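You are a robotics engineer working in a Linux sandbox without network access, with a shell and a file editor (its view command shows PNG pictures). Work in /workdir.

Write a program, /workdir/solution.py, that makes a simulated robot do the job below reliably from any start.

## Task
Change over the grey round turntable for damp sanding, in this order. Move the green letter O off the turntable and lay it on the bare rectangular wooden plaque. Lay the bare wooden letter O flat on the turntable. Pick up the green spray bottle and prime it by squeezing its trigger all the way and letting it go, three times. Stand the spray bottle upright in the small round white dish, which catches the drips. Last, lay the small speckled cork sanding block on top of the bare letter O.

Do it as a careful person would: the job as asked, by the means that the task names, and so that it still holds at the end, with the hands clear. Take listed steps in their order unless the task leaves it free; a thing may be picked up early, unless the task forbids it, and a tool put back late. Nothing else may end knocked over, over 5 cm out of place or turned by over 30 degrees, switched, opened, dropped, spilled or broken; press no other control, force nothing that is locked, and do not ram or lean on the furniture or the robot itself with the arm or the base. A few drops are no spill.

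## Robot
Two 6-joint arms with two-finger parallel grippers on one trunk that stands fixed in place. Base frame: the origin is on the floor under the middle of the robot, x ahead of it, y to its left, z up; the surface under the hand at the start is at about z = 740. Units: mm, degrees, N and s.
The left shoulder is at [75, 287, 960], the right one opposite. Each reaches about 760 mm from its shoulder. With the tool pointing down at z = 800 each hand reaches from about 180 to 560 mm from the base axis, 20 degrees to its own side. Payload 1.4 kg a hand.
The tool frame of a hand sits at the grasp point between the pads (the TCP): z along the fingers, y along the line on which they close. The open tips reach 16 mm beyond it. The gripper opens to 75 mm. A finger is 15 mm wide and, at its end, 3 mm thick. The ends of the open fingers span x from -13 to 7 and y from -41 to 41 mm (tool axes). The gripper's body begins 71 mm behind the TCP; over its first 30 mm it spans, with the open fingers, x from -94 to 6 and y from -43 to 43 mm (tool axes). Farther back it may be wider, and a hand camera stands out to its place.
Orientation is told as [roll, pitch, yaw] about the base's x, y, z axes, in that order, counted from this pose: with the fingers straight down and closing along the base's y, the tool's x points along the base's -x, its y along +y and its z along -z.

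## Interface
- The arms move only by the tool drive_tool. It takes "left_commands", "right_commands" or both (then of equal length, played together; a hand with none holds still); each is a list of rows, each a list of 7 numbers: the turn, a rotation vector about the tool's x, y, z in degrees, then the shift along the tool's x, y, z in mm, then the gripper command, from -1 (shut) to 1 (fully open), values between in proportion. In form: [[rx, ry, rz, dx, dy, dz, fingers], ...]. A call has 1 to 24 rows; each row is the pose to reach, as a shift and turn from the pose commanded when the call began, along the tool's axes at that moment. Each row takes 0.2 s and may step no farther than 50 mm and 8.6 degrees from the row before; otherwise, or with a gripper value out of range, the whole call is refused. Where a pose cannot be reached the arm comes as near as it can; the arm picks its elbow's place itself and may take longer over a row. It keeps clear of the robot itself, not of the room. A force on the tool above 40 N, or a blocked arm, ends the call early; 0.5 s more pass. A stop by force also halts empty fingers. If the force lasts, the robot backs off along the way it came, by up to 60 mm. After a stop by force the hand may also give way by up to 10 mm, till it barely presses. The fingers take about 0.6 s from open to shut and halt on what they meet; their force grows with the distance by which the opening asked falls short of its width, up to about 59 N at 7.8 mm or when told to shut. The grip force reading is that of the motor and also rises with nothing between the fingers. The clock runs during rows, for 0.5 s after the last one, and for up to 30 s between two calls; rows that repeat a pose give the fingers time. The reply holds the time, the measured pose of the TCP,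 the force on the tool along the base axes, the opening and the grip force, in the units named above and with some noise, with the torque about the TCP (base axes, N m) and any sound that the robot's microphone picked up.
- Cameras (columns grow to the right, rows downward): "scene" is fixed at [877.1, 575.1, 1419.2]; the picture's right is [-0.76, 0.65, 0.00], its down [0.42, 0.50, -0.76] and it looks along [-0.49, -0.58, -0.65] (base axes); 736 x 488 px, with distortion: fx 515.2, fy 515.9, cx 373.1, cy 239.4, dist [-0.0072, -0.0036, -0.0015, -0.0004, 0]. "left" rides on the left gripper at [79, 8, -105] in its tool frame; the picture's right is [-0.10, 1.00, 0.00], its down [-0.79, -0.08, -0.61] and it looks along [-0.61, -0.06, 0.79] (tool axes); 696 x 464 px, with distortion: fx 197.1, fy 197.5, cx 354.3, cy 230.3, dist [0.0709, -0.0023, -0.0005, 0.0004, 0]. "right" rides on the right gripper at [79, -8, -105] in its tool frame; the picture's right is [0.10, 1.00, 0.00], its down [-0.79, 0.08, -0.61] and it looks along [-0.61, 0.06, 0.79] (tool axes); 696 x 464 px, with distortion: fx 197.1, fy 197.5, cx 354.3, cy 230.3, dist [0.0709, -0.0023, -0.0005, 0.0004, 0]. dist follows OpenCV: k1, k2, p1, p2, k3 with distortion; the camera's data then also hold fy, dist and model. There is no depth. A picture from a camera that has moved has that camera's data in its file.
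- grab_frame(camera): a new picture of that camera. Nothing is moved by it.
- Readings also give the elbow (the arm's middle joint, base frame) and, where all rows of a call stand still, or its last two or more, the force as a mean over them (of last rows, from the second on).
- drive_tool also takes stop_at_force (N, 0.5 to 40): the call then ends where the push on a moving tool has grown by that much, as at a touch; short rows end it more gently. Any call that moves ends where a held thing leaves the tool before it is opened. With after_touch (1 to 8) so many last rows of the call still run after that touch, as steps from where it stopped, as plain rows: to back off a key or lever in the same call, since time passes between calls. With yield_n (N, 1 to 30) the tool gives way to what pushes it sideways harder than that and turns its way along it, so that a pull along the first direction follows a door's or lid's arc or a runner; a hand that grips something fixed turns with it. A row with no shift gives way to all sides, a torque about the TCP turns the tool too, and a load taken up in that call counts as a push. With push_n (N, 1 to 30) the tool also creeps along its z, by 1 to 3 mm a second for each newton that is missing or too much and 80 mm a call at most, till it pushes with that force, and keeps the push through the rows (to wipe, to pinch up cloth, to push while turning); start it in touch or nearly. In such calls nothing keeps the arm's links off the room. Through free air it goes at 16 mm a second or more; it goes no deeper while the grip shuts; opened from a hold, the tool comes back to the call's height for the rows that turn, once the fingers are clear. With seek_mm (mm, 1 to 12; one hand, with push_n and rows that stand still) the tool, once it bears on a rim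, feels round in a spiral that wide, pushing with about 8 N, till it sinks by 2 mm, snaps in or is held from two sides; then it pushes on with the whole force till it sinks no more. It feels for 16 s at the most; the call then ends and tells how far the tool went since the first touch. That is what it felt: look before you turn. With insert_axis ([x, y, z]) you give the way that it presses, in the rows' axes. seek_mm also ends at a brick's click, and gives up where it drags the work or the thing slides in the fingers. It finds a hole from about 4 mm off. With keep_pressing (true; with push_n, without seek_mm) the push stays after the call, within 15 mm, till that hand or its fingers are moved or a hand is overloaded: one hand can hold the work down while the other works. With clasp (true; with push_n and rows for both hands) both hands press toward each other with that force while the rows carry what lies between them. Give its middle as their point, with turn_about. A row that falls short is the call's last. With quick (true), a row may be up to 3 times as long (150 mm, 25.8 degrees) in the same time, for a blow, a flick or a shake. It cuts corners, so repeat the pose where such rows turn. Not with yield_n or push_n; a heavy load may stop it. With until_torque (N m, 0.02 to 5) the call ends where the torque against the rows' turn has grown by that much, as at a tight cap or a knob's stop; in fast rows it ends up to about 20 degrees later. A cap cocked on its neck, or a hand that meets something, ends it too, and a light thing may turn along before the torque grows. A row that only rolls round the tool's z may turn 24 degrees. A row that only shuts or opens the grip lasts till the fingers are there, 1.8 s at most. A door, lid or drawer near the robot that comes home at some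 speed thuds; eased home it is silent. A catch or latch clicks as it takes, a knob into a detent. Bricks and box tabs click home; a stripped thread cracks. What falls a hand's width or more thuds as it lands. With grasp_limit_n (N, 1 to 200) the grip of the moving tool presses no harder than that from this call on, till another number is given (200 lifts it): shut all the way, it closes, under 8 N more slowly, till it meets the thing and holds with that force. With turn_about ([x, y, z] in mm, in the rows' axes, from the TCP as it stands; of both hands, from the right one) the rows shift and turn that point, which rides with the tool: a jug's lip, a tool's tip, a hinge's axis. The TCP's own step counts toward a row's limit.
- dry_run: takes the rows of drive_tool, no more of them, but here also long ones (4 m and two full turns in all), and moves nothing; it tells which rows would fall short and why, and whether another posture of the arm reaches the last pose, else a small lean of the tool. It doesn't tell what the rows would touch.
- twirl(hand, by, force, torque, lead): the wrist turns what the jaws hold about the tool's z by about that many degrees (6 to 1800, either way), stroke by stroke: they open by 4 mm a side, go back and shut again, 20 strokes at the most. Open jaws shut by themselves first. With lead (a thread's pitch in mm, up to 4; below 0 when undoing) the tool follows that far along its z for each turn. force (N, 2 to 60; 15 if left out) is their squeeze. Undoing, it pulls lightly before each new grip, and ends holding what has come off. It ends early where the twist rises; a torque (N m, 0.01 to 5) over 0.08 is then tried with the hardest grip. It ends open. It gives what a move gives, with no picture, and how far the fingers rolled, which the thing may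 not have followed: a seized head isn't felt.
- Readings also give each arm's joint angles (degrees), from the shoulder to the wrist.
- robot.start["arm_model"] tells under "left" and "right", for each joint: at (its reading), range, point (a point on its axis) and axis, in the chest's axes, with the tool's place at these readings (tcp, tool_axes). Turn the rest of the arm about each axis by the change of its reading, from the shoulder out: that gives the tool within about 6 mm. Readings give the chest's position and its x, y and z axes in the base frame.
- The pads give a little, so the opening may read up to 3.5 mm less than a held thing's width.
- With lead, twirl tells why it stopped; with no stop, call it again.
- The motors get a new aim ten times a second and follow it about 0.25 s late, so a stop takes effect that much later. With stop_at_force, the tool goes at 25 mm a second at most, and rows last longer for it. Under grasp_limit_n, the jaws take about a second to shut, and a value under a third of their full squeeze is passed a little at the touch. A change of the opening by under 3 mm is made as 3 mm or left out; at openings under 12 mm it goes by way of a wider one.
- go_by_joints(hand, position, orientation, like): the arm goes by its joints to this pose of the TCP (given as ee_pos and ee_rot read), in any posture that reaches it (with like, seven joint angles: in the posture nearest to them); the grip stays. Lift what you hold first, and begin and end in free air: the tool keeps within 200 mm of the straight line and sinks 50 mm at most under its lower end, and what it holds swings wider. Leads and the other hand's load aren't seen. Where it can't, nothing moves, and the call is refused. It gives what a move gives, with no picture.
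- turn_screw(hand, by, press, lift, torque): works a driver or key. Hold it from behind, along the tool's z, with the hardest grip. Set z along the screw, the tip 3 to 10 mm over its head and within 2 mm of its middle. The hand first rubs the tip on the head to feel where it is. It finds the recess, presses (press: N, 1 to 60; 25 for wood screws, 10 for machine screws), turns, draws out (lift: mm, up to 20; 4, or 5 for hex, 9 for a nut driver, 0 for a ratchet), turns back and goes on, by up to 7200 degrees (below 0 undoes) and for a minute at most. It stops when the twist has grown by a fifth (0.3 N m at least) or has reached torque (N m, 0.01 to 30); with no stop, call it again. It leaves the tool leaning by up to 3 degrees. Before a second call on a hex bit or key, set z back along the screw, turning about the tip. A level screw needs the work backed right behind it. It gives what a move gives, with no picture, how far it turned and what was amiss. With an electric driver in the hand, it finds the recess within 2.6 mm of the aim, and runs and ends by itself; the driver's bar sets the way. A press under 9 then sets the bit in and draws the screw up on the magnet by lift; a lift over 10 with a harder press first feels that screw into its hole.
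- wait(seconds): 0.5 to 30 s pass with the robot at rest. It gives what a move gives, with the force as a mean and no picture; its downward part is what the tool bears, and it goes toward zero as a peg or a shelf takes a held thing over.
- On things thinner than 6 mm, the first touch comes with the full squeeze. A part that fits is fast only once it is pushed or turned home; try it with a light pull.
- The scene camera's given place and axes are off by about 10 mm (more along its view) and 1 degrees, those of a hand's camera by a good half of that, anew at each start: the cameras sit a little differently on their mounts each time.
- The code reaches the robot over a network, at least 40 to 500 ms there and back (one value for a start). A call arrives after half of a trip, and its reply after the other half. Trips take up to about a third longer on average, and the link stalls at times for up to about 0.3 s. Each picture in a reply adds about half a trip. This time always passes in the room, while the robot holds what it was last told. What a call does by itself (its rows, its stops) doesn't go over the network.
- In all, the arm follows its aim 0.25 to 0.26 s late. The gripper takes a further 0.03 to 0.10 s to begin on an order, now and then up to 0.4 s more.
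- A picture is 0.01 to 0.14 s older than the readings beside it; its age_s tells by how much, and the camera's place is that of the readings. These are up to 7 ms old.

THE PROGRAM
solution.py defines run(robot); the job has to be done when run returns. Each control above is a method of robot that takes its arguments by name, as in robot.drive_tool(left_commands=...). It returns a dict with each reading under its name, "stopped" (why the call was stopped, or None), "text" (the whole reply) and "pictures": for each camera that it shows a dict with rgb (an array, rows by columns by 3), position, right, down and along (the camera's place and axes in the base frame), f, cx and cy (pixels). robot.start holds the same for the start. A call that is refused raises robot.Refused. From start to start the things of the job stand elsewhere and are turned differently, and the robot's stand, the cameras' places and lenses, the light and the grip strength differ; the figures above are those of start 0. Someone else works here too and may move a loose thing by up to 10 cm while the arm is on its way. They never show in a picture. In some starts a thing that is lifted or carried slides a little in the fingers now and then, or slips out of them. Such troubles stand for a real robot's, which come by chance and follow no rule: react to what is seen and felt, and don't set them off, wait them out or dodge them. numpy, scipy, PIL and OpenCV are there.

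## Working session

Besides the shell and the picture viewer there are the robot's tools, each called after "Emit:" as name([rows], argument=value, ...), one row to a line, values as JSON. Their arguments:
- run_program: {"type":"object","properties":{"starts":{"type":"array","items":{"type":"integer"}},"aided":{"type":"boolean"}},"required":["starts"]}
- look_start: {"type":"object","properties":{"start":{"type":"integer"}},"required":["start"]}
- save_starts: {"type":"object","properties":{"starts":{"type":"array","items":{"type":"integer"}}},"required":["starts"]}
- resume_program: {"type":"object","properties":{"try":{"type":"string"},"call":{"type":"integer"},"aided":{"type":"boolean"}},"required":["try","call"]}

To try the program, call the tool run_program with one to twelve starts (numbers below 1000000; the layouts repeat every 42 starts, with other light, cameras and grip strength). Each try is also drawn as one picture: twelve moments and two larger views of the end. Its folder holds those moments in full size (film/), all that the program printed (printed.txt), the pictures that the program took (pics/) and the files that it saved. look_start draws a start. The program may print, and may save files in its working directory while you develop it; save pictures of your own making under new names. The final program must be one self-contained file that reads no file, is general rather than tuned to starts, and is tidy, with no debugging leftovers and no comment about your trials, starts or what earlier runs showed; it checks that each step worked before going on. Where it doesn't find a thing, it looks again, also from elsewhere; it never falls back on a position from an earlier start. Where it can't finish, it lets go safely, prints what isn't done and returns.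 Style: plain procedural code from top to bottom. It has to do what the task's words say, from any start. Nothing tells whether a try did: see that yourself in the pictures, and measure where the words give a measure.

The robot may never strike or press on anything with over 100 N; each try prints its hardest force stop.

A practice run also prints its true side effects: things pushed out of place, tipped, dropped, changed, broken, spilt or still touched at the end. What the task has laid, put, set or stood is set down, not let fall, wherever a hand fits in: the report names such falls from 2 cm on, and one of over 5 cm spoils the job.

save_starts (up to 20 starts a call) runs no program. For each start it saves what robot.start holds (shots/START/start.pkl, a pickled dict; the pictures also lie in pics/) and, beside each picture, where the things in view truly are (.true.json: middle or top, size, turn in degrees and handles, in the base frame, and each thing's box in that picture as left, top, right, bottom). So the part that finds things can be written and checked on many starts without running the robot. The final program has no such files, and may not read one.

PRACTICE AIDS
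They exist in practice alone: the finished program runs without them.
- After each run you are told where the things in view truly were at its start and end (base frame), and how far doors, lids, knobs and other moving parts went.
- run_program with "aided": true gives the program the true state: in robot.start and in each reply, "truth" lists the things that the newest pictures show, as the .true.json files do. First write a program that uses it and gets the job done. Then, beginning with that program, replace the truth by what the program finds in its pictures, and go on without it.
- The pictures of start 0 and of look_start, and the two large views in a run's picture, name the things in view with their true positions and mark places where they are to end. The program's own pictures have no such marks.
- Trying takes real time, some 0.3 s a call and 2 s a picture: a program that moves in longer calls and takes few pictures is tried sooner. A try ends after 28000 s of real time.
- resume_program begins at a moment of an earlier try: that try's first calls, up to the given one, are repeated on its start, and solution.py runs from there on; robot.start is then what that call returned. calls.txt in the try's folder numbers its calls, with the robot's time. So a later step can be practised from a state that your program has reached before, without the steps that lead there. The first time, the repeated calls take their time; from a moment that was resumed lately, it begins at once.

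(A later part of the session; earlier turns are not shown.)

View /tmp/a.png

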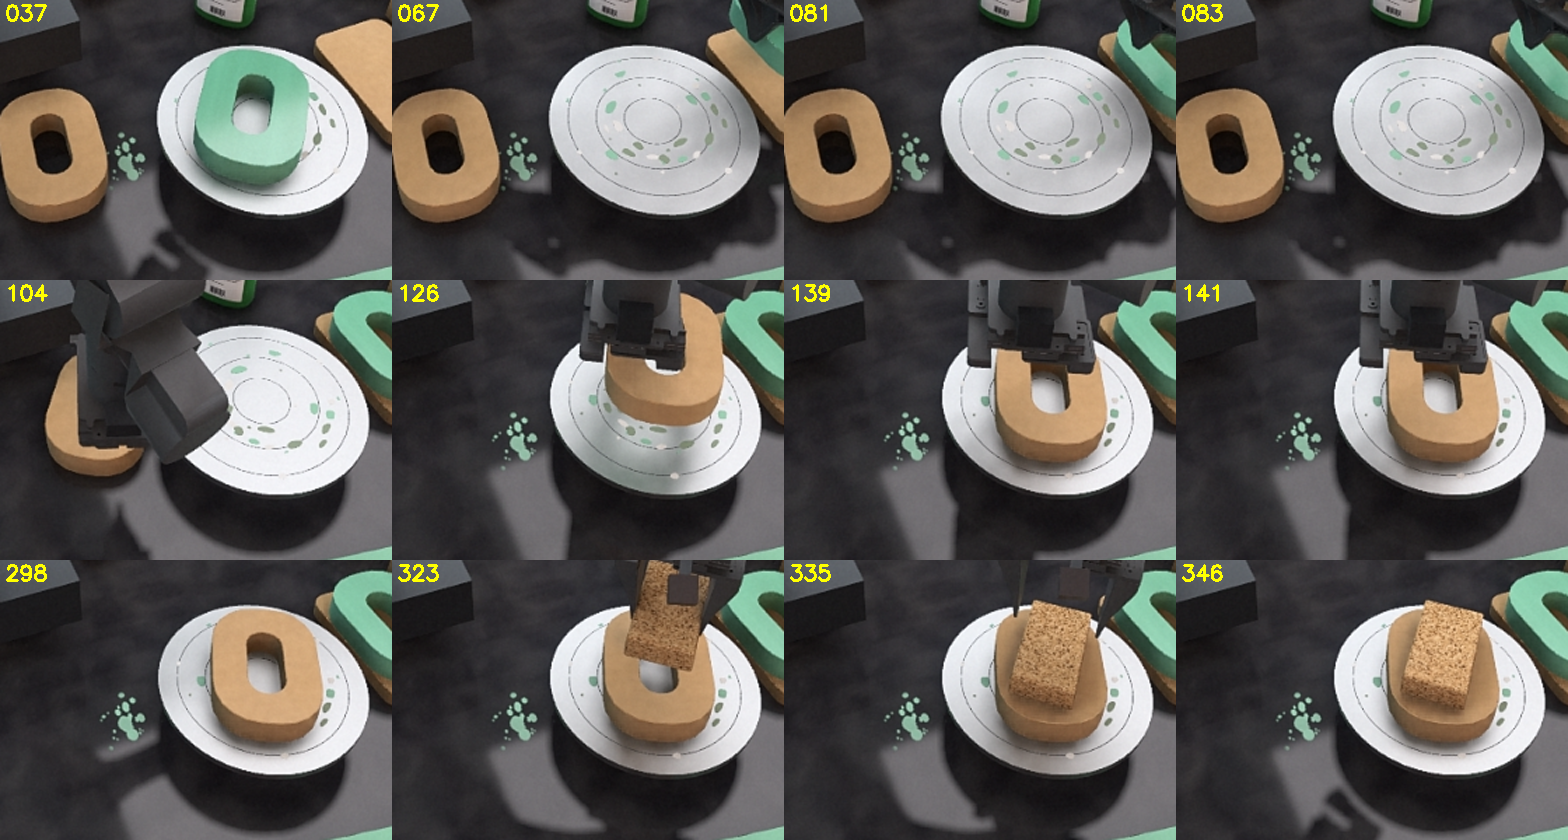

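Emit:
run_program(starts=[3026,3027,3028,3029,3030,3031,3032,3033,3034,3035,3036,3037])

```text
start 3026: the program ran to its end; ended at 557 s after 342 calls; force stops 0; side effects: none; picture: runs/054_start3026/film.png
truly, at the start (base frame, mm): ring letter middle [584.0, -195.0, 813.0], turned 47.0 degrees; bare plaque middle [657.0, 8.0, 749.0], turned -46.0 degrees; bare oh letter middle [386.0, -273.0, 755.0], turned 77.0 degrees; banding wheel top top [601.0, -163.0, 798.0], turned -135.0 degrees; water mister middle [560.0, 185.0, 852.0], turned -135.0 degrees; small spray bottle trigger middle [581.0, 207.0, 920.0], turned to -0.0 degrees (shut 0.0, open 20.0); mixing dish middle [748.0, 258.0, 754.0], turned -132.0 degrees; sanding block middle [299.0, 29.0, 755.0], turned 20.0 degrees; jar lid middle [319.0, -624.0, 819.0], turned 160.0 degrees; stencilled tee letter middle [222.0, -365.0, 755.0], turned -135.0 degrees; mosaic letter middle [135.0, -457.0, 755.0], turned -135.0 degrees; sage paint jar middle [319.0, -624.0, 782.0], turned 160.0 degrees; tub lid middle [81.0, -632.0, 789.0], turned 171.0 degrees; grey paintbrush middle [457.0, -532.0, 746.0], turned -57.0 degrees; filler tub middle [81.0, -632.0, 765.0], turned 171.0 degrees; crumpled glove middle [423.0, -648.0, 746.0]
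truly, at the end (base frame, mm): ring letter middle [662.0, 16.0, 773.0], turned -136.0 degrees; bare plaque middle [658.0, 7.0, 749.0], turned -46.0 degrees; bare oh letter middle [602.0, -160.0, 813.0], turned 97.0 degrees; banding wheel top top [601.0, -163.0, 798.0], turned -135.0 degrees; water mister middle [750.0, 257.0, 862.0], turned 179.0 degrees; small spray bottle trigger middle [777.0, 257.0, 931.0], turned to -0.0 degrees (shut 0.0, open 20.0); mixing dish middle [747.0, 257.0, 754.0], turned -133.0 degrees; sanding block middle [606.0, -160.0, 844.0], turned 6.0 degrees; jar lid middle [319.0, -624.0, 819.0], turned 160.0 degrees; sage paint jar middle [319.0, -624.0, 782.0], turned 160.0 degrees; mosaic letter middle [135.0, -457.0, 755.0], turned -135.0 degrees; stencilled tee letter middle [222.0, -365.0, 755.0], turned -135.0 degrees; tub lid middle [81.0, -632.0, 789.0], turned 171.0 degrees; filler tub middle [81.0, -632.0, 765.0], turned 171.0 degrees; black paintbrush middle [263.0, -789.0, 829.0], turned -174.0 degrees; grey paintbrush middle [457.0, -532.0, 746.0], turned -57.0 degrees
truly, parts that move: small spray bottle trigger turns from 0 (shut) to 20 (open) degrees: -0 at the start, -0 to 20 on the way, -0 at the end; banding wheel head turns from 0 (shut) to 360 (open) degrees: 0 at the start, -1 to 0.1 on the way, -0 at the end; glue gun trigger turns from 0 (shut) to 22 (open) degrees: -0 at the start, -0 to -0 on the way, -0 at the end
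The turntable is changed over.

start 3027: the program ran to its end; ended at 548 s after 349 calls; force stops 0; side effects: none; picture: runs/054_start3027/film.png
truly, at the start (base frame, mm): ring letter middle [582.0, -170.0, 813.0], turned 100.0 degrees; bare plaque middle [698.0, 8.0, 749.0], turned 134.0 degrees; bare oh letter middle [284.0, -106.0, 755.0], turned -150.0 degrees; banding wheel top top [601.0, -163.0, 798.0], turned -135.0 degrees; water mister middle [487.0, 198.0, 852.0], turned -139.0 degrees; small spray bottle trigger middle [510.0, 218.0, 920.0], turned to -0.0 degrees (shut 0.0, open 20.0); mixing dish middle [691.0, 291.0, 754.0], turned -17.0 degrees; sanding block middle [517.0, 14.0, 755.0], turned 109.0 degrees; jar lid middle [319.0, -624.0, 819.0], turned 160.0 degrees; stencilled tee letter middle [222.0, -365.0, 755.0], turned -135.0 degrees; mosaic letter middle [135.0, -457.0, 755.0], turned -135.0 degrees; sage paint jar middle [319.0, -624.0, 782.0], turned 160.0 degrees; grey paintbrush middle [457.0, -532.0, 746.0], turned -57.0 degrees; tub lid middle [81.0, -632.0, 789.0], turned 171.0 degrees; crumpled glove middle [423.0, -648.0, 746.0]; filler tub middle [81.0, -632.0, 765.0], turned 171.0 degrees
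truly, at the end (base frame, mm): ring letter middle [705.0, 5.0, 773.0], turned 44.0 degrees; bare plaque middle [700.0, 7.0, 749.0], turned 134.0 degrees; bare oh letter middle [602.0, -163.0, 813.0], turned 95.0 degrees; banding wheel top top [601.0, -163.0, 798.0], turned -125.0 degrees; water mister middle [701.0, 292.0, 861.0], turned 172.0 degrees; small spray bottle trigger middle [731.0, 290.0, 929.0], turned to -0.0 degrees (shut 0.0, open 20.0); mixing dish middle [692.0, 290.0, 754.0], turned -17.0 degrees; sanding block middle [607.0, -166.0, 844.0], turned 2.0 degrees; jar lid middle [319.0, -624.0, 819.0], turned 160.0 degrees; sage paint jar middle [319.0, -624.0, 782.0], turned 160.0 degrees; mosaic letter middle [135.0, -457.0, 755.0], turned -135.0 degrees; tub lid middle [81.0, -632.0, 789.0], turned 171.0 degrees; stencilled tee letter middle [222.0, -365.0, 755.0], turned -135.0 degrees; filler tub middle [81.0, -632.0, 765.0], turned 171.0 degrees; black paintbrush middle [263.0, -789.0, 829.0], turned -174.0 degrees; jar lid middle [114.0, -775.0, 805.0], turned -142.0 degrees
truly, parts that move: small spray bottle trigger turns from 0 (shut) to 20 (open) degrees: -0 at the start, -0 to 20 on the way, -0 at the end; banding wheel head turns from 0 (shut) to 360 (open) degrees: -0 at the start, -0 to 9.9 on the way, 9.9 at the end; glue gun trigger turns from 0 (shut) to 22 (open) degrees: -0 at the start, -0 to -0 on the way, -0 at the end; glue gun switch slides from 0 (shut) to 16 (open) mm: 0 at the start, 0 to 0 on the way, 0 at the end
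Trouble: the green O slipped out of the left hand
The turntable is changed over.

start 3028: the program ran to its end; ended at 693 s after 427 calls; force stops 0; side effects: none; picture: runs/054_start3028/film.png
truly, at the start (base frame, mm): ring letter middle [661.0, -146.0, 813.0], turned -32.0 degrees; bare plaque middle [718.0, 20.0, 749.0], turned -49.0 degrees; bare oh letter middle [416.0, -215.0, 755.0], turned -104.0 degrees; banding wheel top top [636.0, -127.0, 798.0], turned -135.0 degrees; water mister middle [492.0, 164.0, 852.0], turned 146.0 degrees; small spray bottle trigger middle [517.0, 146.0, 920.0], turned to -0.0 degrees (shut 0.0, open 20.0); mixing dish middle [748.0, 313.0, 754.0], turned 11.0 degrees; sanding block middle [395.0, 43.0, 755.0], turned -142.0 degrees; stencilled tee letter middle [257.0, -329.0, 755.0], turned -135.0 degrees; mosaic letter middle [171.0, -421.0, 755.0], turned -135.0 degrees; banding wheel head middle [636.0, -127.0, 792.0], turned to 0.0 degrees (shut 0.0, open 360.0); banding wheel middle [636.0, -127.0, 762.0], turned -135.0 degrees
truly, at the end (base frame, mm): ring letter middle [721.0, 33.0, 773.0], turned -133.0 degrees; bare plaque middle [719.0, 20.0, 749.0], turned -49.0 degrees; bare oh letter middle [638.0, -127.0, 813.0], turned -74.0 degrees; water mister middle [759.0, 314.0, 861.0], turned -177.0 degrees; small spray bottle trigger middle [790.0, 317.0, 929.0], turned to -0.0 degrees (shut 0.0, open 20.0); mixing dish middle [751.0, 313.0, 754.0], turned 10.0 degrees; sanding block middle [644.0, -125.0, 844.0], turned -162.0 degrees; jar lid middle [355.0, -589.0, 819.0], turned 160.0 degrees; tub lid middle [117.0, -596.0, 789.0], turned 171.0 degrees; sage paint jar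 middle [355.0, -589.0, 782.0], turned 160.0 degrees; mosaic letter middle [171.0, -421.0, 755.0], turned -135.0 degrees; filler tub middle [117.0, -596.0, 765.0], turned 171.0 degrees; black paintbrush middle [298.0, -753.0, 829.0], turned -174.0 degrees; stencilled tee letter middle [257.0, -329.0, 755.0], turned -135.0 degrees; jar lid middle [149.0, -739.0, 805.0], turned -142.0 degrees; bottle cap middle [208.0, -846.0, 934.0], turned -164.0 degrees
truly, parts that move: small spray bottle trigger turns from 0 (shut) to 20 (open) degrees: -0 at the start, -0 to 20 on the way, -0 at the end; banding wheel head turns from 0 (shut) to 360 (open) degrees: 0 at the start, -1.6 to 0.3 on the way, -1.6 at the end; glue gun trigger turns from 0 (shut) to 22 (open) degrees: -0 at the start, -0 to -0 on the way, -0 at the end
The turntable is changed over.

start 3029: the program ran to its end; ended at 714 s after 321 calls; force stops 0; side effects: none; picture: runs/054_start3029/film.png
truly, at the start (base frame, mm): ring letter middle [622.0, -162.0, 813.0], turned 68.0 degrees; bare plaque middle [687.0, -4.0, 749.0], turned 135.0 degrees; bare oh letter middle [346.0, -259.0, 755.0], turned -128.0 degrees; banding wheel top top [601.0, -163.0, 798.0], turned -135.0 degrees; water mister middle [541.0, 209.0, 852.0], turned -122.0 degrees; small spray bottle trigger middle [557.0, 235.0, 920.0], turned to -0.0 degrees (shut 0.0, open 20.0); mixing dish middle [702.0, 243.0, 754.0], turned -41.0 degrees; sanding block middle [346.0, -54.0, 755.0], turned 144.0 degrees; jar lid middle [319.0, -624.0, 819.0], turned 160.0 degrees; stencilled tee letter middle [222.0, -365.0, 755.0], turned -135.0 degrees; mosaic letter middle [135.0, -457.0, 755.0], turned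 -135.0 degrees; sage paint jar middle [319.0, -624.0, 782.0], turned 160.0 degrees; tub lid middle [81.0, -632.0, 789.0], turned 171.0 degrees; grey paintbrush middle [457.0, -532.0, 746.0], turned -57.0 degrees; filler tub middle [81.0, -632.0, 765.0], turned 171.0 degrees; crumpled glove middle [423.0, -648.0, 746.0]
truly, at the end (base frame, mm): ring letter middle [685.0, 0.0, 773.0], turned 46.0 degrees; bare plaque middle [688.0, -5.0, 749.0], turned 135.0 degrees; bare oh letter middle [600.0, -162.0, 813.0], turned -57.0 degrees; water mister middle [714.0, 245.0, 862.0], turned 178.0 degrees; small spray bottle trigger middle [744.0, 244.0, 929.0], turned to -0.0 degrees (shut 0.0, open 20.0); mixing dish middle [705.0, 243.0, 754.0], turned -41.0 degrees; sanding block middle [604.0, -163.0, 844.0], turned -148.0 degrees; jar lid middle [319.0, -624.0, 819.0], turned 160.0 degrees; sage paint jar middle [319.0, -624.0, 782.0], turned 160.0 degrees; mosaic letter middle [135.0, -457.0, 755.0], turned -135.0 degrees; tub lid middle [81.0, -632.0, 789.0], turned 171.0 degrees; stencilled tee letter middle [222.0, -365.0, 755.0], turned -135.0 degrees; filler tub middle [81.0, -632.0, 765.0], turned 171.0 degrees; black paintbrush middle [263.0, -789.0, 829.0], turned -174.0 degrees; grey paintbrush middle [457.0, -532.0, 746.0], turned -57.0 degrees; jar lid middle [114.0, -775.0, 805.0], turned -142.0 degrees
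truly, parts that move: small spray bottle trigger turns from 0 (shut) to 20 (open) degrees: -0 at the start, -0 to 20 on the way, -0 at the end; banding wheel head turns from 0 (shut) to 360 (open) degrees: 0 at the start, -1.1 to 0 on the way, -0.3 at the end; glue gun trigger turns from 0 (shut) to 22 (open) degrees: -0 at the start, -0 to -0 on the way, -0 at the end
Going on from the last command: it found no way there; nothing moved
Trouble: the fingers did not get down round the green O
Trouble: the bare O is not where it was
The turntable is changed over.

start 3030: the program ran to its end; ended at 432 s after 240 calls; force stops 0; side effects: none; picture: runs/054_start3030/film.png
truly, at the start (base frame, mm): ring letter middle [678.0, -59.0, 813.0], turned -116.0 degrees; bare plaque middle [627.0, 120.0, 749.0], turned 6.0 degrees; bare oh letter middle [491.0, -260.0, 755.0], turned -157.0 degrees; banding wheel top top [690.0, -40.0, 798.0], turned -90.0 degrees; water mister middle [335.0, 61.0, 852.0], turned 87.0 degrees; small spray bottle trigger middle [333.0, 31.0, 920.0], turned to -0.0 degrees (shut 0.0, open 20.0); mixing dish middle [346.0, 192.0, 754.0], turned -104.0 degrees; sanding block middle [482.0, -34.0, 755.0], turned -154.0 degrees; mosaic letter middle [568.0, -577.0, 755.0], turned -90.0 degrees; stencilled tee letter middle [565.0, -451.0, 755.0], turned -90.0 degrees; stencilled serif letter middle [463.0, -743.0, 755.0], turned -90.0 degrees; bare aitch letter middle [640.0, 285.0, 755.0], turned -93.0 degrees
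truly, at the end (base frame, mm): ring letter middle [632.0, 123.0, 773.0], turned -85.0 degrees; bare plaque middle [631.0, 119.0, 749.0], turned 6.0 degrees; bare oh letter middle [674.0, -53.0, 813.0], turned -83.0 degrees; water mister middle [359.0, 190.0, 861.0], turned 166.0 degrees; small spray bottle trigger middle [391.0, 184.0, 928.0], turned to -0.0 degrees (shut 0.0, open 20.0); mixing dish middle [348.0, 191.0, 754.0], turned -104.0 degrees; sanding block middle [670.0, -51.0, 844.0], turned -160.0 degrees; stencilled serif letter middle [463.0, -743.0, 755.0], turned -90.0 degrees; mosaic letter middle [568.0, -577.0, 755.0], turned -90.0 degrees; stencilled tee letter middle [565.0, -451.0, 755.0], turned -90.0 degrees
truly, parts that move: small spray bottle trigger turns from 0 (shut) to 20 (open) degrees: -0 at the start, -0 to 20 on the way, -0 at the end; banding wheel head turns from 0 (shut) to 360 (open) degrees: -0 at the start, -2.3 to 0.7 on the way, 0.7 at the end
Trouble: the block slipped out of the right hand
The turntable is changed over.

start 3031: the program ran to its end; ended at 432 s after 301 calls; force stops 0; side effects: none; picture: runs/054_start3031/film.png
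truly, at the start (base frame, mm): ring letter middle [575.0, -247.0, 813.0], turned 127.0 degrees; bare plaque middle [665.0, -76.0, 749.0], turned 141.0 degrees; bare oh letter middle [389.0, -372.0, 755.0], turned -51.0 degrees; banding wheel top top [601.0, -233.0, 798.0], turned -135.0 degrees; water mister middle [389.0, 81.0, 852.0], turned -132.0 degrees; small spray bottle trigger middle [409.0, 104.0, 920.0], turned to -0.0 degrees (shut 0.0, open 20.0); mixing dish middle [563.0, 130.0, 754.0], turned 158.0 degrees; sanding block middle [446.0, -114.0, 755.0], turned -124.0 degrees; stencilled tee letter middle [222.0, -436.0, 755.0], turned -135.0 degrees; mosaic letter middle [135.0, -527.0, 755.0], turned -135.0 degrees; jar lid middle [319.0, -695.0, 819.0], turned 160.0 degrees; sage paint jar middle [319.0, -695.0, 782.0], turned 160.0 degrees; tub lid middle [81.0, -703.0, 789.0], turned 171.0 degrees; filler tub middle [81.0, -703.0, 765.0], turned 171.0 degrees; grey paintbrush middle [457.0, -603.0, 746.0], turned -57.0 degrees; stencilled serif letter middle [-57.0, -570.0, 755.0], turned -135.0 degrees
truly, at the end (base frame, mm): ring letter middle [660.0, -62.0, 773.0], turned 57.0 degrees; bare plaque middle [665.0, -76.0, 749.0], turned 141.0 degrees; bare oh letter middle [602.0, -232.0, 813.0], turned -51.0 degrees; banding wheel top top [601.0, -233.0, 798.0], turned -134.0 degrees; water mister middle [571.0, 141.0, 861.0], turned -132.0 degrees; small spray bottle trigger middle [590.0, 165.0, 929.0], turned to -0.0 degrees (shut 0.0, open 20.0); mixing dish middle [566.0, 133.0, 754.0], turned 158.0 degrees; sanding block middle [602.0, -232.0, 844.0], turned -140.0 degrees; stencilled tee letter middle [222.0, -436.0, 755.0], turned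 -135.0 degrees; jar lid middle [319.0, -695.0, 819.0], turned 160.0 degrees; mosaic letter middle [135.0, -527.0, 755.0], turned -135.0 degrees; sage paint jar middle [319.0, -695.0, 782.0], turned 160.0 degrees; tub lid middle [81.0, -703.0, 789.0], turned 171.0 degrees; filler tub middle [81.0, -703.0, 765.0], turned 171.0 degrees; grey paintbrush middle [457.0, -603.0, 746.0], turned -57.0 degrees; crumpled glove middle [423.0, -719.0, 746.0]
truly, parts that move: small spray bottle trigger turns from 0 (shut) to 20 (open) degrees: -0 at the start, -0 to 20 on the way, -0 at the end; banding wheel head turns from 0 (shut) to 360 (open) degrees: -0 at the start, -0.5 to 3.8 on the way, 1.1 at the end
Going on from the last command: it found no way there; nothing moved
Trouble: the green O slipped out of the right hand
The turntable is changed over.

start 3032: the program ran to its end; ended at 390 s after 230 calls; force stops 0; side effects: none; picture: runs/054_start3032/film.png
truly, at the start (base frame, mm): ring letter middle [666.0, -17.0, 813.0], turned 93.0 degrees; bare plaque middle [627.0, 164.0, 749.0], turned 172.0 degrees; bare oh letter middle [422.0, -186.0, 755.0], turned -10.0 degrees; banding wheel top top [640.0, 10.0, 798.0], turned -90.0 degrees; water mister middle [277.0, 10.0, 852.0], turned 52.0 degrees; small spray bottle trigger middle [258.0, -14.0, 920.0], turned to -0.0 degrees (shut 0.0, open 20.0); mixing dish middle [411.0, 385.0, 754.0], turned -104.0 degrees; sanding block middle [412.0, 95.0, 755.0], turned 21.0 degrees; bare aitch letter middle [590.0, 335.0, 755.0], turned -93.0 degrees; banding wheel head middle [640.0, 10.0, 792.0], turned to 0.0 degrees (shut 0.0, open 360.0)
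truly, at the end (base frame, mm): ring letter middle [637.0, 181.0, 773.0], turned 87.0 degrees; bare plaque middle [631.0, 163.0, 749.0], turned 172.0 degrees; bare oh letter middle [641.0, 12.0, 813.0], turned -46.0 degrees; banding wheel top top [640.0, 10.0, 798.0], turned -95.0 degrees; water mister middle [420.0, 389.0, 861.0], turned -163.0 degrees; small spray bottle trigger middle [449.0, 399.0, 929.0], turned to -0.0 degrees (shut 0.0, open 20.0); mixing dish middle [411.0, 385.0, 754.0], turned -104.0 degrees; sanding block middle [647.0, 14.0, 844.0], turned 46.0 degrees; stencilled serif letter middle [413.0, -693.0, 755.0], turned -90.0 degrees; mosaic letter middle [518.0, -527.0, 755.0], turned -90.0 degrees; stencilled tee letter middle [515.0, -401.0, 755.0], turned -90.0 degrees; bare ell letter middle [590.0, 479.0, 755.0], turned -90.0 degrees
truly, parts that move: small spray bottle trigger turns from 0 (shut) to 20 (open) degrees: -0 at the start, -0 to 20 on the way, -0 at the end; banding wheel head turns from 0 (shut) to 360 (open) degrees: 0 at the start, -4.8 to 0 on the way, -4.8 at the end; glue gun trigger turns from 0 (shut) to 22 (open) degrees: -0 at the start, -0 to -0 on the way, -0 at the end
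The turntable is changed over.

start 3033: the program ran to its end; ended at 455 s after 282 calls; force stops 0; side effects: none; picture: runs/054_start3033/film.png
truly, at the start (base frame, mm): ring letter middle [606.0, -143.0, 813.0], turned 112.0 degrees; bare plaque middle [664.0, -18.0, 749.0], turned -48.0 degrees; bare oh letter middle [429.0, -227.0, 755.0], turned -44.0 degrees; banding wheel top top [601.0, -163.0, 798.0], turned -135.0 degrees; water mister middle [559.0, 150.0, 852.0], turned 121.0 degrees; small spray bottle trigger middle [574.0, 123.0, 920.0], turned to -0.0 degrees (shut 0.0, open 20.0); mixing dish middle [649.0, 318.0, 754.0], turned -9.0 degrees; sanding block middle [331.0, -124.0, 755.0], turned -145.0 degrees; stencilled tee letter middle [222.0, -365.0, 755.0], turned -135.0 degrees; banding wheel head middle [601.0, -163.0, 792.0], turned to -0.0 degrees (shut 0.0, open 360.0); banding wheel middle [601.0, -163.0, 762.0], turned -135.0 degrees; mosaic letter middle [135.0, -457.0, 755.0], turned -135.0 degrees
truly, at the end (base frame, mm): ring letter middle [673.0, 2.0, 773.0], turned 52.0 degrees; bare plaque middle [666.0, -19.0, 749.0], turned -48.0 degrees; bare oh letter middle [602.0, -163.0, 813.0], turned -48.0 degrees; water mister middle [657.0, 311.0, 861.0], turned 161.0 degrees; small spray bottle trigger middle [685.0, 297.0, 929.0], turned to -0.0 degrees (shut 0.0, open 20.0); mixing dish middle [649.0, 318.0, 754.0], turned -9.0 degrees; sanding block middle [606.0, -162.0, 844.0], turned -136.0 degrees; jar lid middle [319.0, -624.0, 819.0], turned 160.0 degrees; sage paint jar middle [319.0, -624.0, 782.0], turned 160.0 degrees; mosaic letter middle [135.0, -457.0, 755.0], turned -135.0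 degrees; stencilled tee letter middle [222.0, -365.0, 755.0], turned -135.0 degrees; tub lid middle [81.0, -632.0, 789.0], turned 171.0 degrees; filler tub middle [81.0, -632.0, 765.0], turned 171.0 degrees; black paintbrush middle [263.0, -789.0, 829.0], turned -174.0 degrees; grey paintbrush middle [457.0, -532.0, 746.0], turned -57.0 degrees; jar lid middle [114.0, -775.0, 805.0], turned -142.0 degrees
truly, parts that move: small spray bottle trigger turns from 0 (shut) to 20 (open) degrees: -0 at the start, -0 to 20 on the way, -0 at the end; banding wheel head turns from 0 (shut) to 360 (open) degrees: -0 at the start, -2.3 to -0 on the way, -2.3 at the end
The turntable is changed over.

start 3034: the program ran to its end; ended at 426 s after 283 calls; force stops 0; side effects: none; picture: runs/054_start3034/film.png
truly, at the start (base frame, mm): ring letter middle [609.0, -135.0, 813.0], turned 57.0 degrees; bare plaque middle [716.0, -33.0, 749.0], turned 149.0 degrees; bare oh letter middle [284.0, -158.0, 755.0], turned 62.0 degrees; banding wheel top top [601.0, -163.0, 798.0], turned -135.0 degrees; water mister middle [474.0, 176.0, 852.0], turned 2.0 degrees; small spray bottle trigger middle [444.0, 175.0, 920.0], turned to -0.0 degrees (shut 0.0, open 20.0); mixing dish middle [631.0, 231.0, 754.0], turned -79.0 degrees; sanding block middle [445.0, 0.0, 755.0], turned 149.0 degrees; jar lid middle [319.0, -624.0, 819.0], turned 160.0 degrees; stencilled tee letter middle [222.0, -365.0, 755.0], turned -135.0 degrees; mosaic letter middle [135.0, -457.0, 755.0], turned -135.0 degrees; sage paint jar middle [319.0, -624.0, 782.0], turned 160.0 degrees; grey paintbrush middle [457.0, -532.0, 746.0], turned -57.0 degrees; crumpled glove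 middle [423.0, -648.0, 746.0]; black paintbrush middle [262.0, -789.0, 829.0], turned -174.0 degrees; crumpled glove middle [428.0, -718.0, 745.0]
truly, at the end (base frame, mm): ring letter middle [709.0, -14.0, 773.0], turned 89.0 degrees; bare plaque middle [716.0, -33.0, 749.0], turned 149.0 degrees; bare oh letter middle [601.0, -165.0, 813.0], turned -144.0 degrees; water mister middle [623.0, 237.0, 861.0], turned 2.0 degrees; small spray bottle trigger middle [592.0, 241.0, 929.0], turned to -0.0 degrees (shut 0.0, open 20.0); mixing dish middle [632.0, 231.0, 754.0], turned -79.0 degrees; sanding block middle [602.0, -166.0, 844.0], turned 146.0 degrees; jar lid middle [319.0, -624.0, 819.0], turned 160.0 degrees; sage paint jar middle [319.0, -624.0, 782.0], turned 160.0 degrees; mosaic letter middle [135.0, -457.0, 755.0], turned -135.0 degrees; stencilled tee letter middle [222.0, -365.0, 755.0], turned -135.0 degrees; tub lid middle [81.0, -632.0, 789.0], turned 171.0 degrees; filler tub middle [81.0, -632.0, 765.0], turned 171.0 degrees; black paintbrush middle [262.0, -789.0, 829.0], turned -174.0 degrees; grey paintbrush middle [457.0, -532.0, 746.0], turned -57.0 degrees; jar lid middle [113.0, -775.0, 805.0], turned -142.0 degrees
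truly, parts that move: small spray bottle trigger turns from 0 (shut) to 20 (open) degrees: -0 at the start, -0 to 20 on the way, -0 at the end; banding wheel head turns from 0 (shut) to 360 (open) degrees: -0 at the start, -4.4 to -0 on the way, -2.9 at the end
The turntable is changed over.

start 3035: the program ran to its end; ended at 547 s after 356 calls; force stops 0; side effects: none; picture: runs/054_start3035/film.png
truly, at the start (base frame, mm): ring letter middle [574.0, -153.0, 813.0], turned 46.0 degrees; bare plaque middle [673.0, 10.0, 749.0], turned 115.0 degrees; bare oh letter middle [383.0, -136.0, 755.0], turned -147.0 degrees; banding wheel top top [601.0, -163.0, 798.0], turned -135.0 degrees; water mister middle [429.0, 80.0, 852.0], turned 77.0 degrees; small spray bottle trigger middle [422.0, 50.0, 920.0], turned to -0.0 degrees (shut 0.0, open 20.0); mixing dish middle [721.0, 262.0, 754.0], turned 127.0 degrees; sanding block middle [304.0, 13.0, 755.0], turned -91.0 degrees; jar lid middle [319.0, -624.0, 819.0], turned 160.0 degrees; stencilled tee letter middle [222.0, -365.0, 755.0], turned -135.0 degrees; mosaic letter middle [135.0, -457.0, 755.0], turned -135.0 degrees; sage paint jar middle [319.0, -624.0, 782.0], turned 160.0 degrees; tub lid middle [81.0, -632.0, 789.0], turned 171.0 degrees; grey paintbrush middle [457.0, -532.0, 746.0], turned -57.0 degrees; filler tub middle [81.0, -632.0, 765.0], turned 171.0 degrees; crumpled glove middle [423.0, -648.0, 746.0]
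truly, at the end (base frame, mm): ring letter middle [670.0, 12.0, 773.0], turned 37.0 degrees; bare plaque middle [674.0, 10.0, 749.0], turned 115.0 degrees; bare oh letter middle [601.0, -162.0, 813.0], turned -53.0 degrees; water mister middle [727.0, 262.0, 862.0], turned 177.0 degrees; small spray bottle trigger middle [753.0, 261.0, 932.0], turned to -0.0 degrees (shut 0.0, open 20.0); mixing dish middle [723.0, 262.0, 754.0], turned 127.0 degrees; sanding block middle [605.0, -163.0, 844.0], turned -145.0 degrees; jar lid middle [319.0, -624.0, 819.0], turned 160.0 degrees; sage paint jar middle [319.0, -624.0, 782.0], turned 160.0 degrees; mosaic letter middle [135.0, -457.0, 755.0], turned -135.0 degrees; stencilled tee letter middle [222.0, -365.0, 755.0], turned -135.0 degrees; tub lid middle [81.0, -632.0, 789.0], turned 171.0 degrees; filler tub middle [81.0, -632.0, 765.0], turned 171.0 degrees; black paintbrush middle [262.0, -789.0, 829.0], turned -174.0 degrees; jar lid middle [113.0, -775.0, 805.0], turned -142.0 degrees; grey paintbrush middle [457.0, -532.0, 746.0], turned -57.0 degrees
truly, parts that move: small spray bottle trigger turns from 0 (shut) to 20 (open) degrees: -0 at the start, -0 to 20 on the way, -0 at the end; banding wheel head turns from 0 (shut) to 360 (open) degrees: -0 at the start, -0 to 3.4 on the way, 3.4 at the end; glue gun trigger turns from 0 (shut) to 22 (open) degrees: -0 at the start, -0 to -0 on the way, -0 at the end
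Trouble: the green O slipped out of the left hand
Trouble: the green O slipped out of the left hand
The turntable is changed over.

start 3036: the program ran to its end; ended at 487 s after 254 calls; force stops 0; side effects: none; picture: runs/054_start3036/film.png
truly, at the start (base frame, mm): ring letter middle [579.0, 363.0, 813.0], turned 22.0 degrees; bare plaque middle [560.0, 560.0, 749.0], turned 0.0 degrees; bare oh letter middle [399.0, 139.0, 755.0], turned 164.0 degrees; banding wheel top top [590.0, 360.0, 798.0], turned -90.0 degrees; water mister middle [266.0, 372.0, 854.0], turned 0.0 degrees; small spray bottle trigger middle [236.0, 378.0, 921.0], turned to -0.0 degrees (shut 0.0, open 20.0); mixing dish middle [379.0, 618.0, 754.0], turned 7.0 degrees; sanding block middle [396.0, 352.0, 755.0], turned -157.0 degrees; filler crumb middle [319.0, -298.0, 741.0], turned -90.0 degrees; stencilled serif letter middle [363.0, -343.0, 755.0], turned -90.0 degrees; mosaic letter middle [468.0, -177.0, 755.0], turned -90.0 degrees; daisy letter middle [488.0, -476.0, 758.0], turned -90.0 degrees; tub lid middle [554.0, -339.0, 789.0], turned -144.0 degrees; filler tub middle [554.0, -339.0, 765.0], turned -144.0 degrees; banding wheel head middle [590.0, 360.0, 792.0], turned to -0.0 degrees (shut 0.0, open 360.0); banding wheel middle [590.0, 360.0, 762.0], turned -90.0 degrees
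truly, at the end (base frame, mm): ring letter middle [560.0, 559.0, 773.0], turned 91.0 degrees; bare plaque middle [560.0, 560.0, 749.0], turned 0.0 degrees; bare oh letter middle [592.0, 361.0, 813.0], turned -91.0 degrees; water mister middle [369.0, 614.0, 861.0], turned 43.0 degrees; small spray bottle trigger middle [344.0, 595.0, 929.0], turned to -0.0 degrees (shut 0.0, open 20.0); mixing dish middle [379.0, 618.0, 754.0], turned 7.0 degrees; sanding block middle [596.0, 361.0, 844.0], turned 178.0 degrees; stencilled serif letter middle [363.0, -343.0, 755.0], turned -90.0 degrees; daisy letter middle [488.0, -476.0, 758.0], turned -90.0 degrees; flowered mug middle [561.0, -645.0, 791.0], turned -154.0 degrees; patterned dish middle [302.0, -814.0, 750.0], turned 166.0 degrees; tub lid middle [554.0, -339.0, 789.0], turned -144.0 degrees
truly, parts that move: small spray bottle trigger turns from 0 (shut) to 20 (open) degrees: -0 at the start, -0 to 20 on the way, -0 at the end; banding wheel head turns from 0 (shut) to 360 (open) degrees: -0 at the start, -0 to 1.7 on the way, 1.7 at the end
The turntable is changed over.

start 3037: the program ran to its end; ended at 391 s after 229 calls; force stops 0; side effects: none; picture: runs/054_start3037/film.png
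truly, at the start (base frame, mm): ring letter middle [588.0, 282.0, 813.0], turned -7.0 degrees; bare plaque middle [574.0, 492.0, 749.0], turned 179.0 degrees; bare oh letter middle [306.0, 106.0, 755.0], turned 45.0 degrees; banding wheel top top [590.0, 310.0, 798.0], turned -90.0 degrees; water mister middle [413.0, 486.0, 852.0], turned 38.0 degrees; small spray bottle trigger middle [389.0, 467.0, 920.0], turned to -0.0 degrees (shut 0.0, open 20.0); mixing dish middle [332.0, 622.0, 754.0], turned 44.0 degrees; sanding block middle [329.0, 291.0, 755.0], turned 163.0 degrees; stencilled tee letter middle [465.0, -101.0, 755.0], turned -90.0 degrees; mosaic letter middle [468.0, -227.0, 755.0], turned -90.0 degrees; banding wheel head middle [590.0, 310.0, 792.0], turned to 0.0 degrees (shut 0.0, open 360.0); banding wheel middle [590.0, 310.0, 762.0], turned -90.0 degrees
truly, at the end (base frame, mm): ring letter middle [576.0, 495.0, 773.0], turned -100.0 degrees; bare plaque middle [574.0, 492.0, 749.0], turned 179.0 degrees; bare oh letter middle [591.0, 312.0, 813.0], turned 102.0 degrees; water mister middle [323.0, 621.0, 861.0], turned 28.0 degrees; small spray bottle trigger middle [295.0, 609.0, 929.0], turned to -0.0 degrees (shut 0.0, open 20.0); mixing dish middle [332.0, 622.0, 754.0], turned 45.0 degrees; sanding block middle [594.0, 311.0, 844.0], turned -167.0 degrees; stencilled serif letter middle [363.0, -393.0, 755.0], turned -90.0 degrees; daisy letter middle [488.0, -526.0, 758.0], turned -90.0 degrees; tub lid middle [554.0, -390.0, 789.0], turned -144.0 degrees; bare aitch letter middle [540.0, 635.0, 755.0], turned -93.0 degrees; filler tub middle [554.0, -390.0, 765.0], turned -144.0 degrees; flowered mug middle [561.0, -695.0,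 791.0], turned -154.0 degrees
truly, parts that move: small spray bottle trigger turns from 0 (shut) to 20 (open) degrees: -0 at the start, -0 to 20 on the way, -0 at the end; banding wheel head turns from 0 (shut) to 360 (open) degrees: 0 at the start, -1.4 to 0.5 on the way, -1.4 at the end
Trouble: the bare O is not where it was
The turntable is changed over.
```

```bash
cd /workdir; ls; wc -l solution.py; cmp solution.py dev/final_v9.py && echo same; ls -d */ | head -50; ls runs 2>/dev/null | tail -30
```

```text
dev
pics
runs
shots
solution.py
src
src_v1
src_v2
src_v3
src_v4
src_v5
src_v6
src_v7
src_v8
src_v9
start0
tab.py
1911 solution.py
same
dev/
pics/
runs/
shots/
src/
src_v1/
src_v2/
src_v3/
src_v4/
src_v5/
src_v6/
src_v7/
src_v8/
src_v9/
start0/
052_start2041
052_start2042
052_start2043
052_start2045
052_start2046
052_start2047
053_start2048
053_start2049
053_start2050
053_start2051
053_start2052
053_start2053
053_start2054
053_start2055
053_start2056
053_start2057
053_start3024
053_start3025
054_start3026
054_start3027
054_start3028
054_start3029
054_start3030
054_start3031
054_start3032
054_start3033
054_start3034
054_start3035
054_start3036
054_start3037
```

```bash
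cd /workdir; ls runs/054_start3026 runs/054_start3026/film; cat runs/054_start3026/printed.txt; echo ------; cat runs/054_start3035/printed.txt; ls runs/054_start3035
```

```text
runs/054_start3026:
calls.txt
film
film.png
pics
printed.txt
solution.py

runs/054_start3026/film:
00_0s.png
01_46s.png
02_98s.png
03_132s.png
04_195s.png
05_255s.png
06_335s.png
07_398s.png
08_449s.png
09_510s.png
10_553s.png
11_557s.png
The turntable is changed over.
------
Trouble: the green O slipped out of the left hand
Trouble: the green O slipped out of the left hand
The turntable is changed over.
calls.txt
film
film.png
pics
printed.txt
solution.py
```

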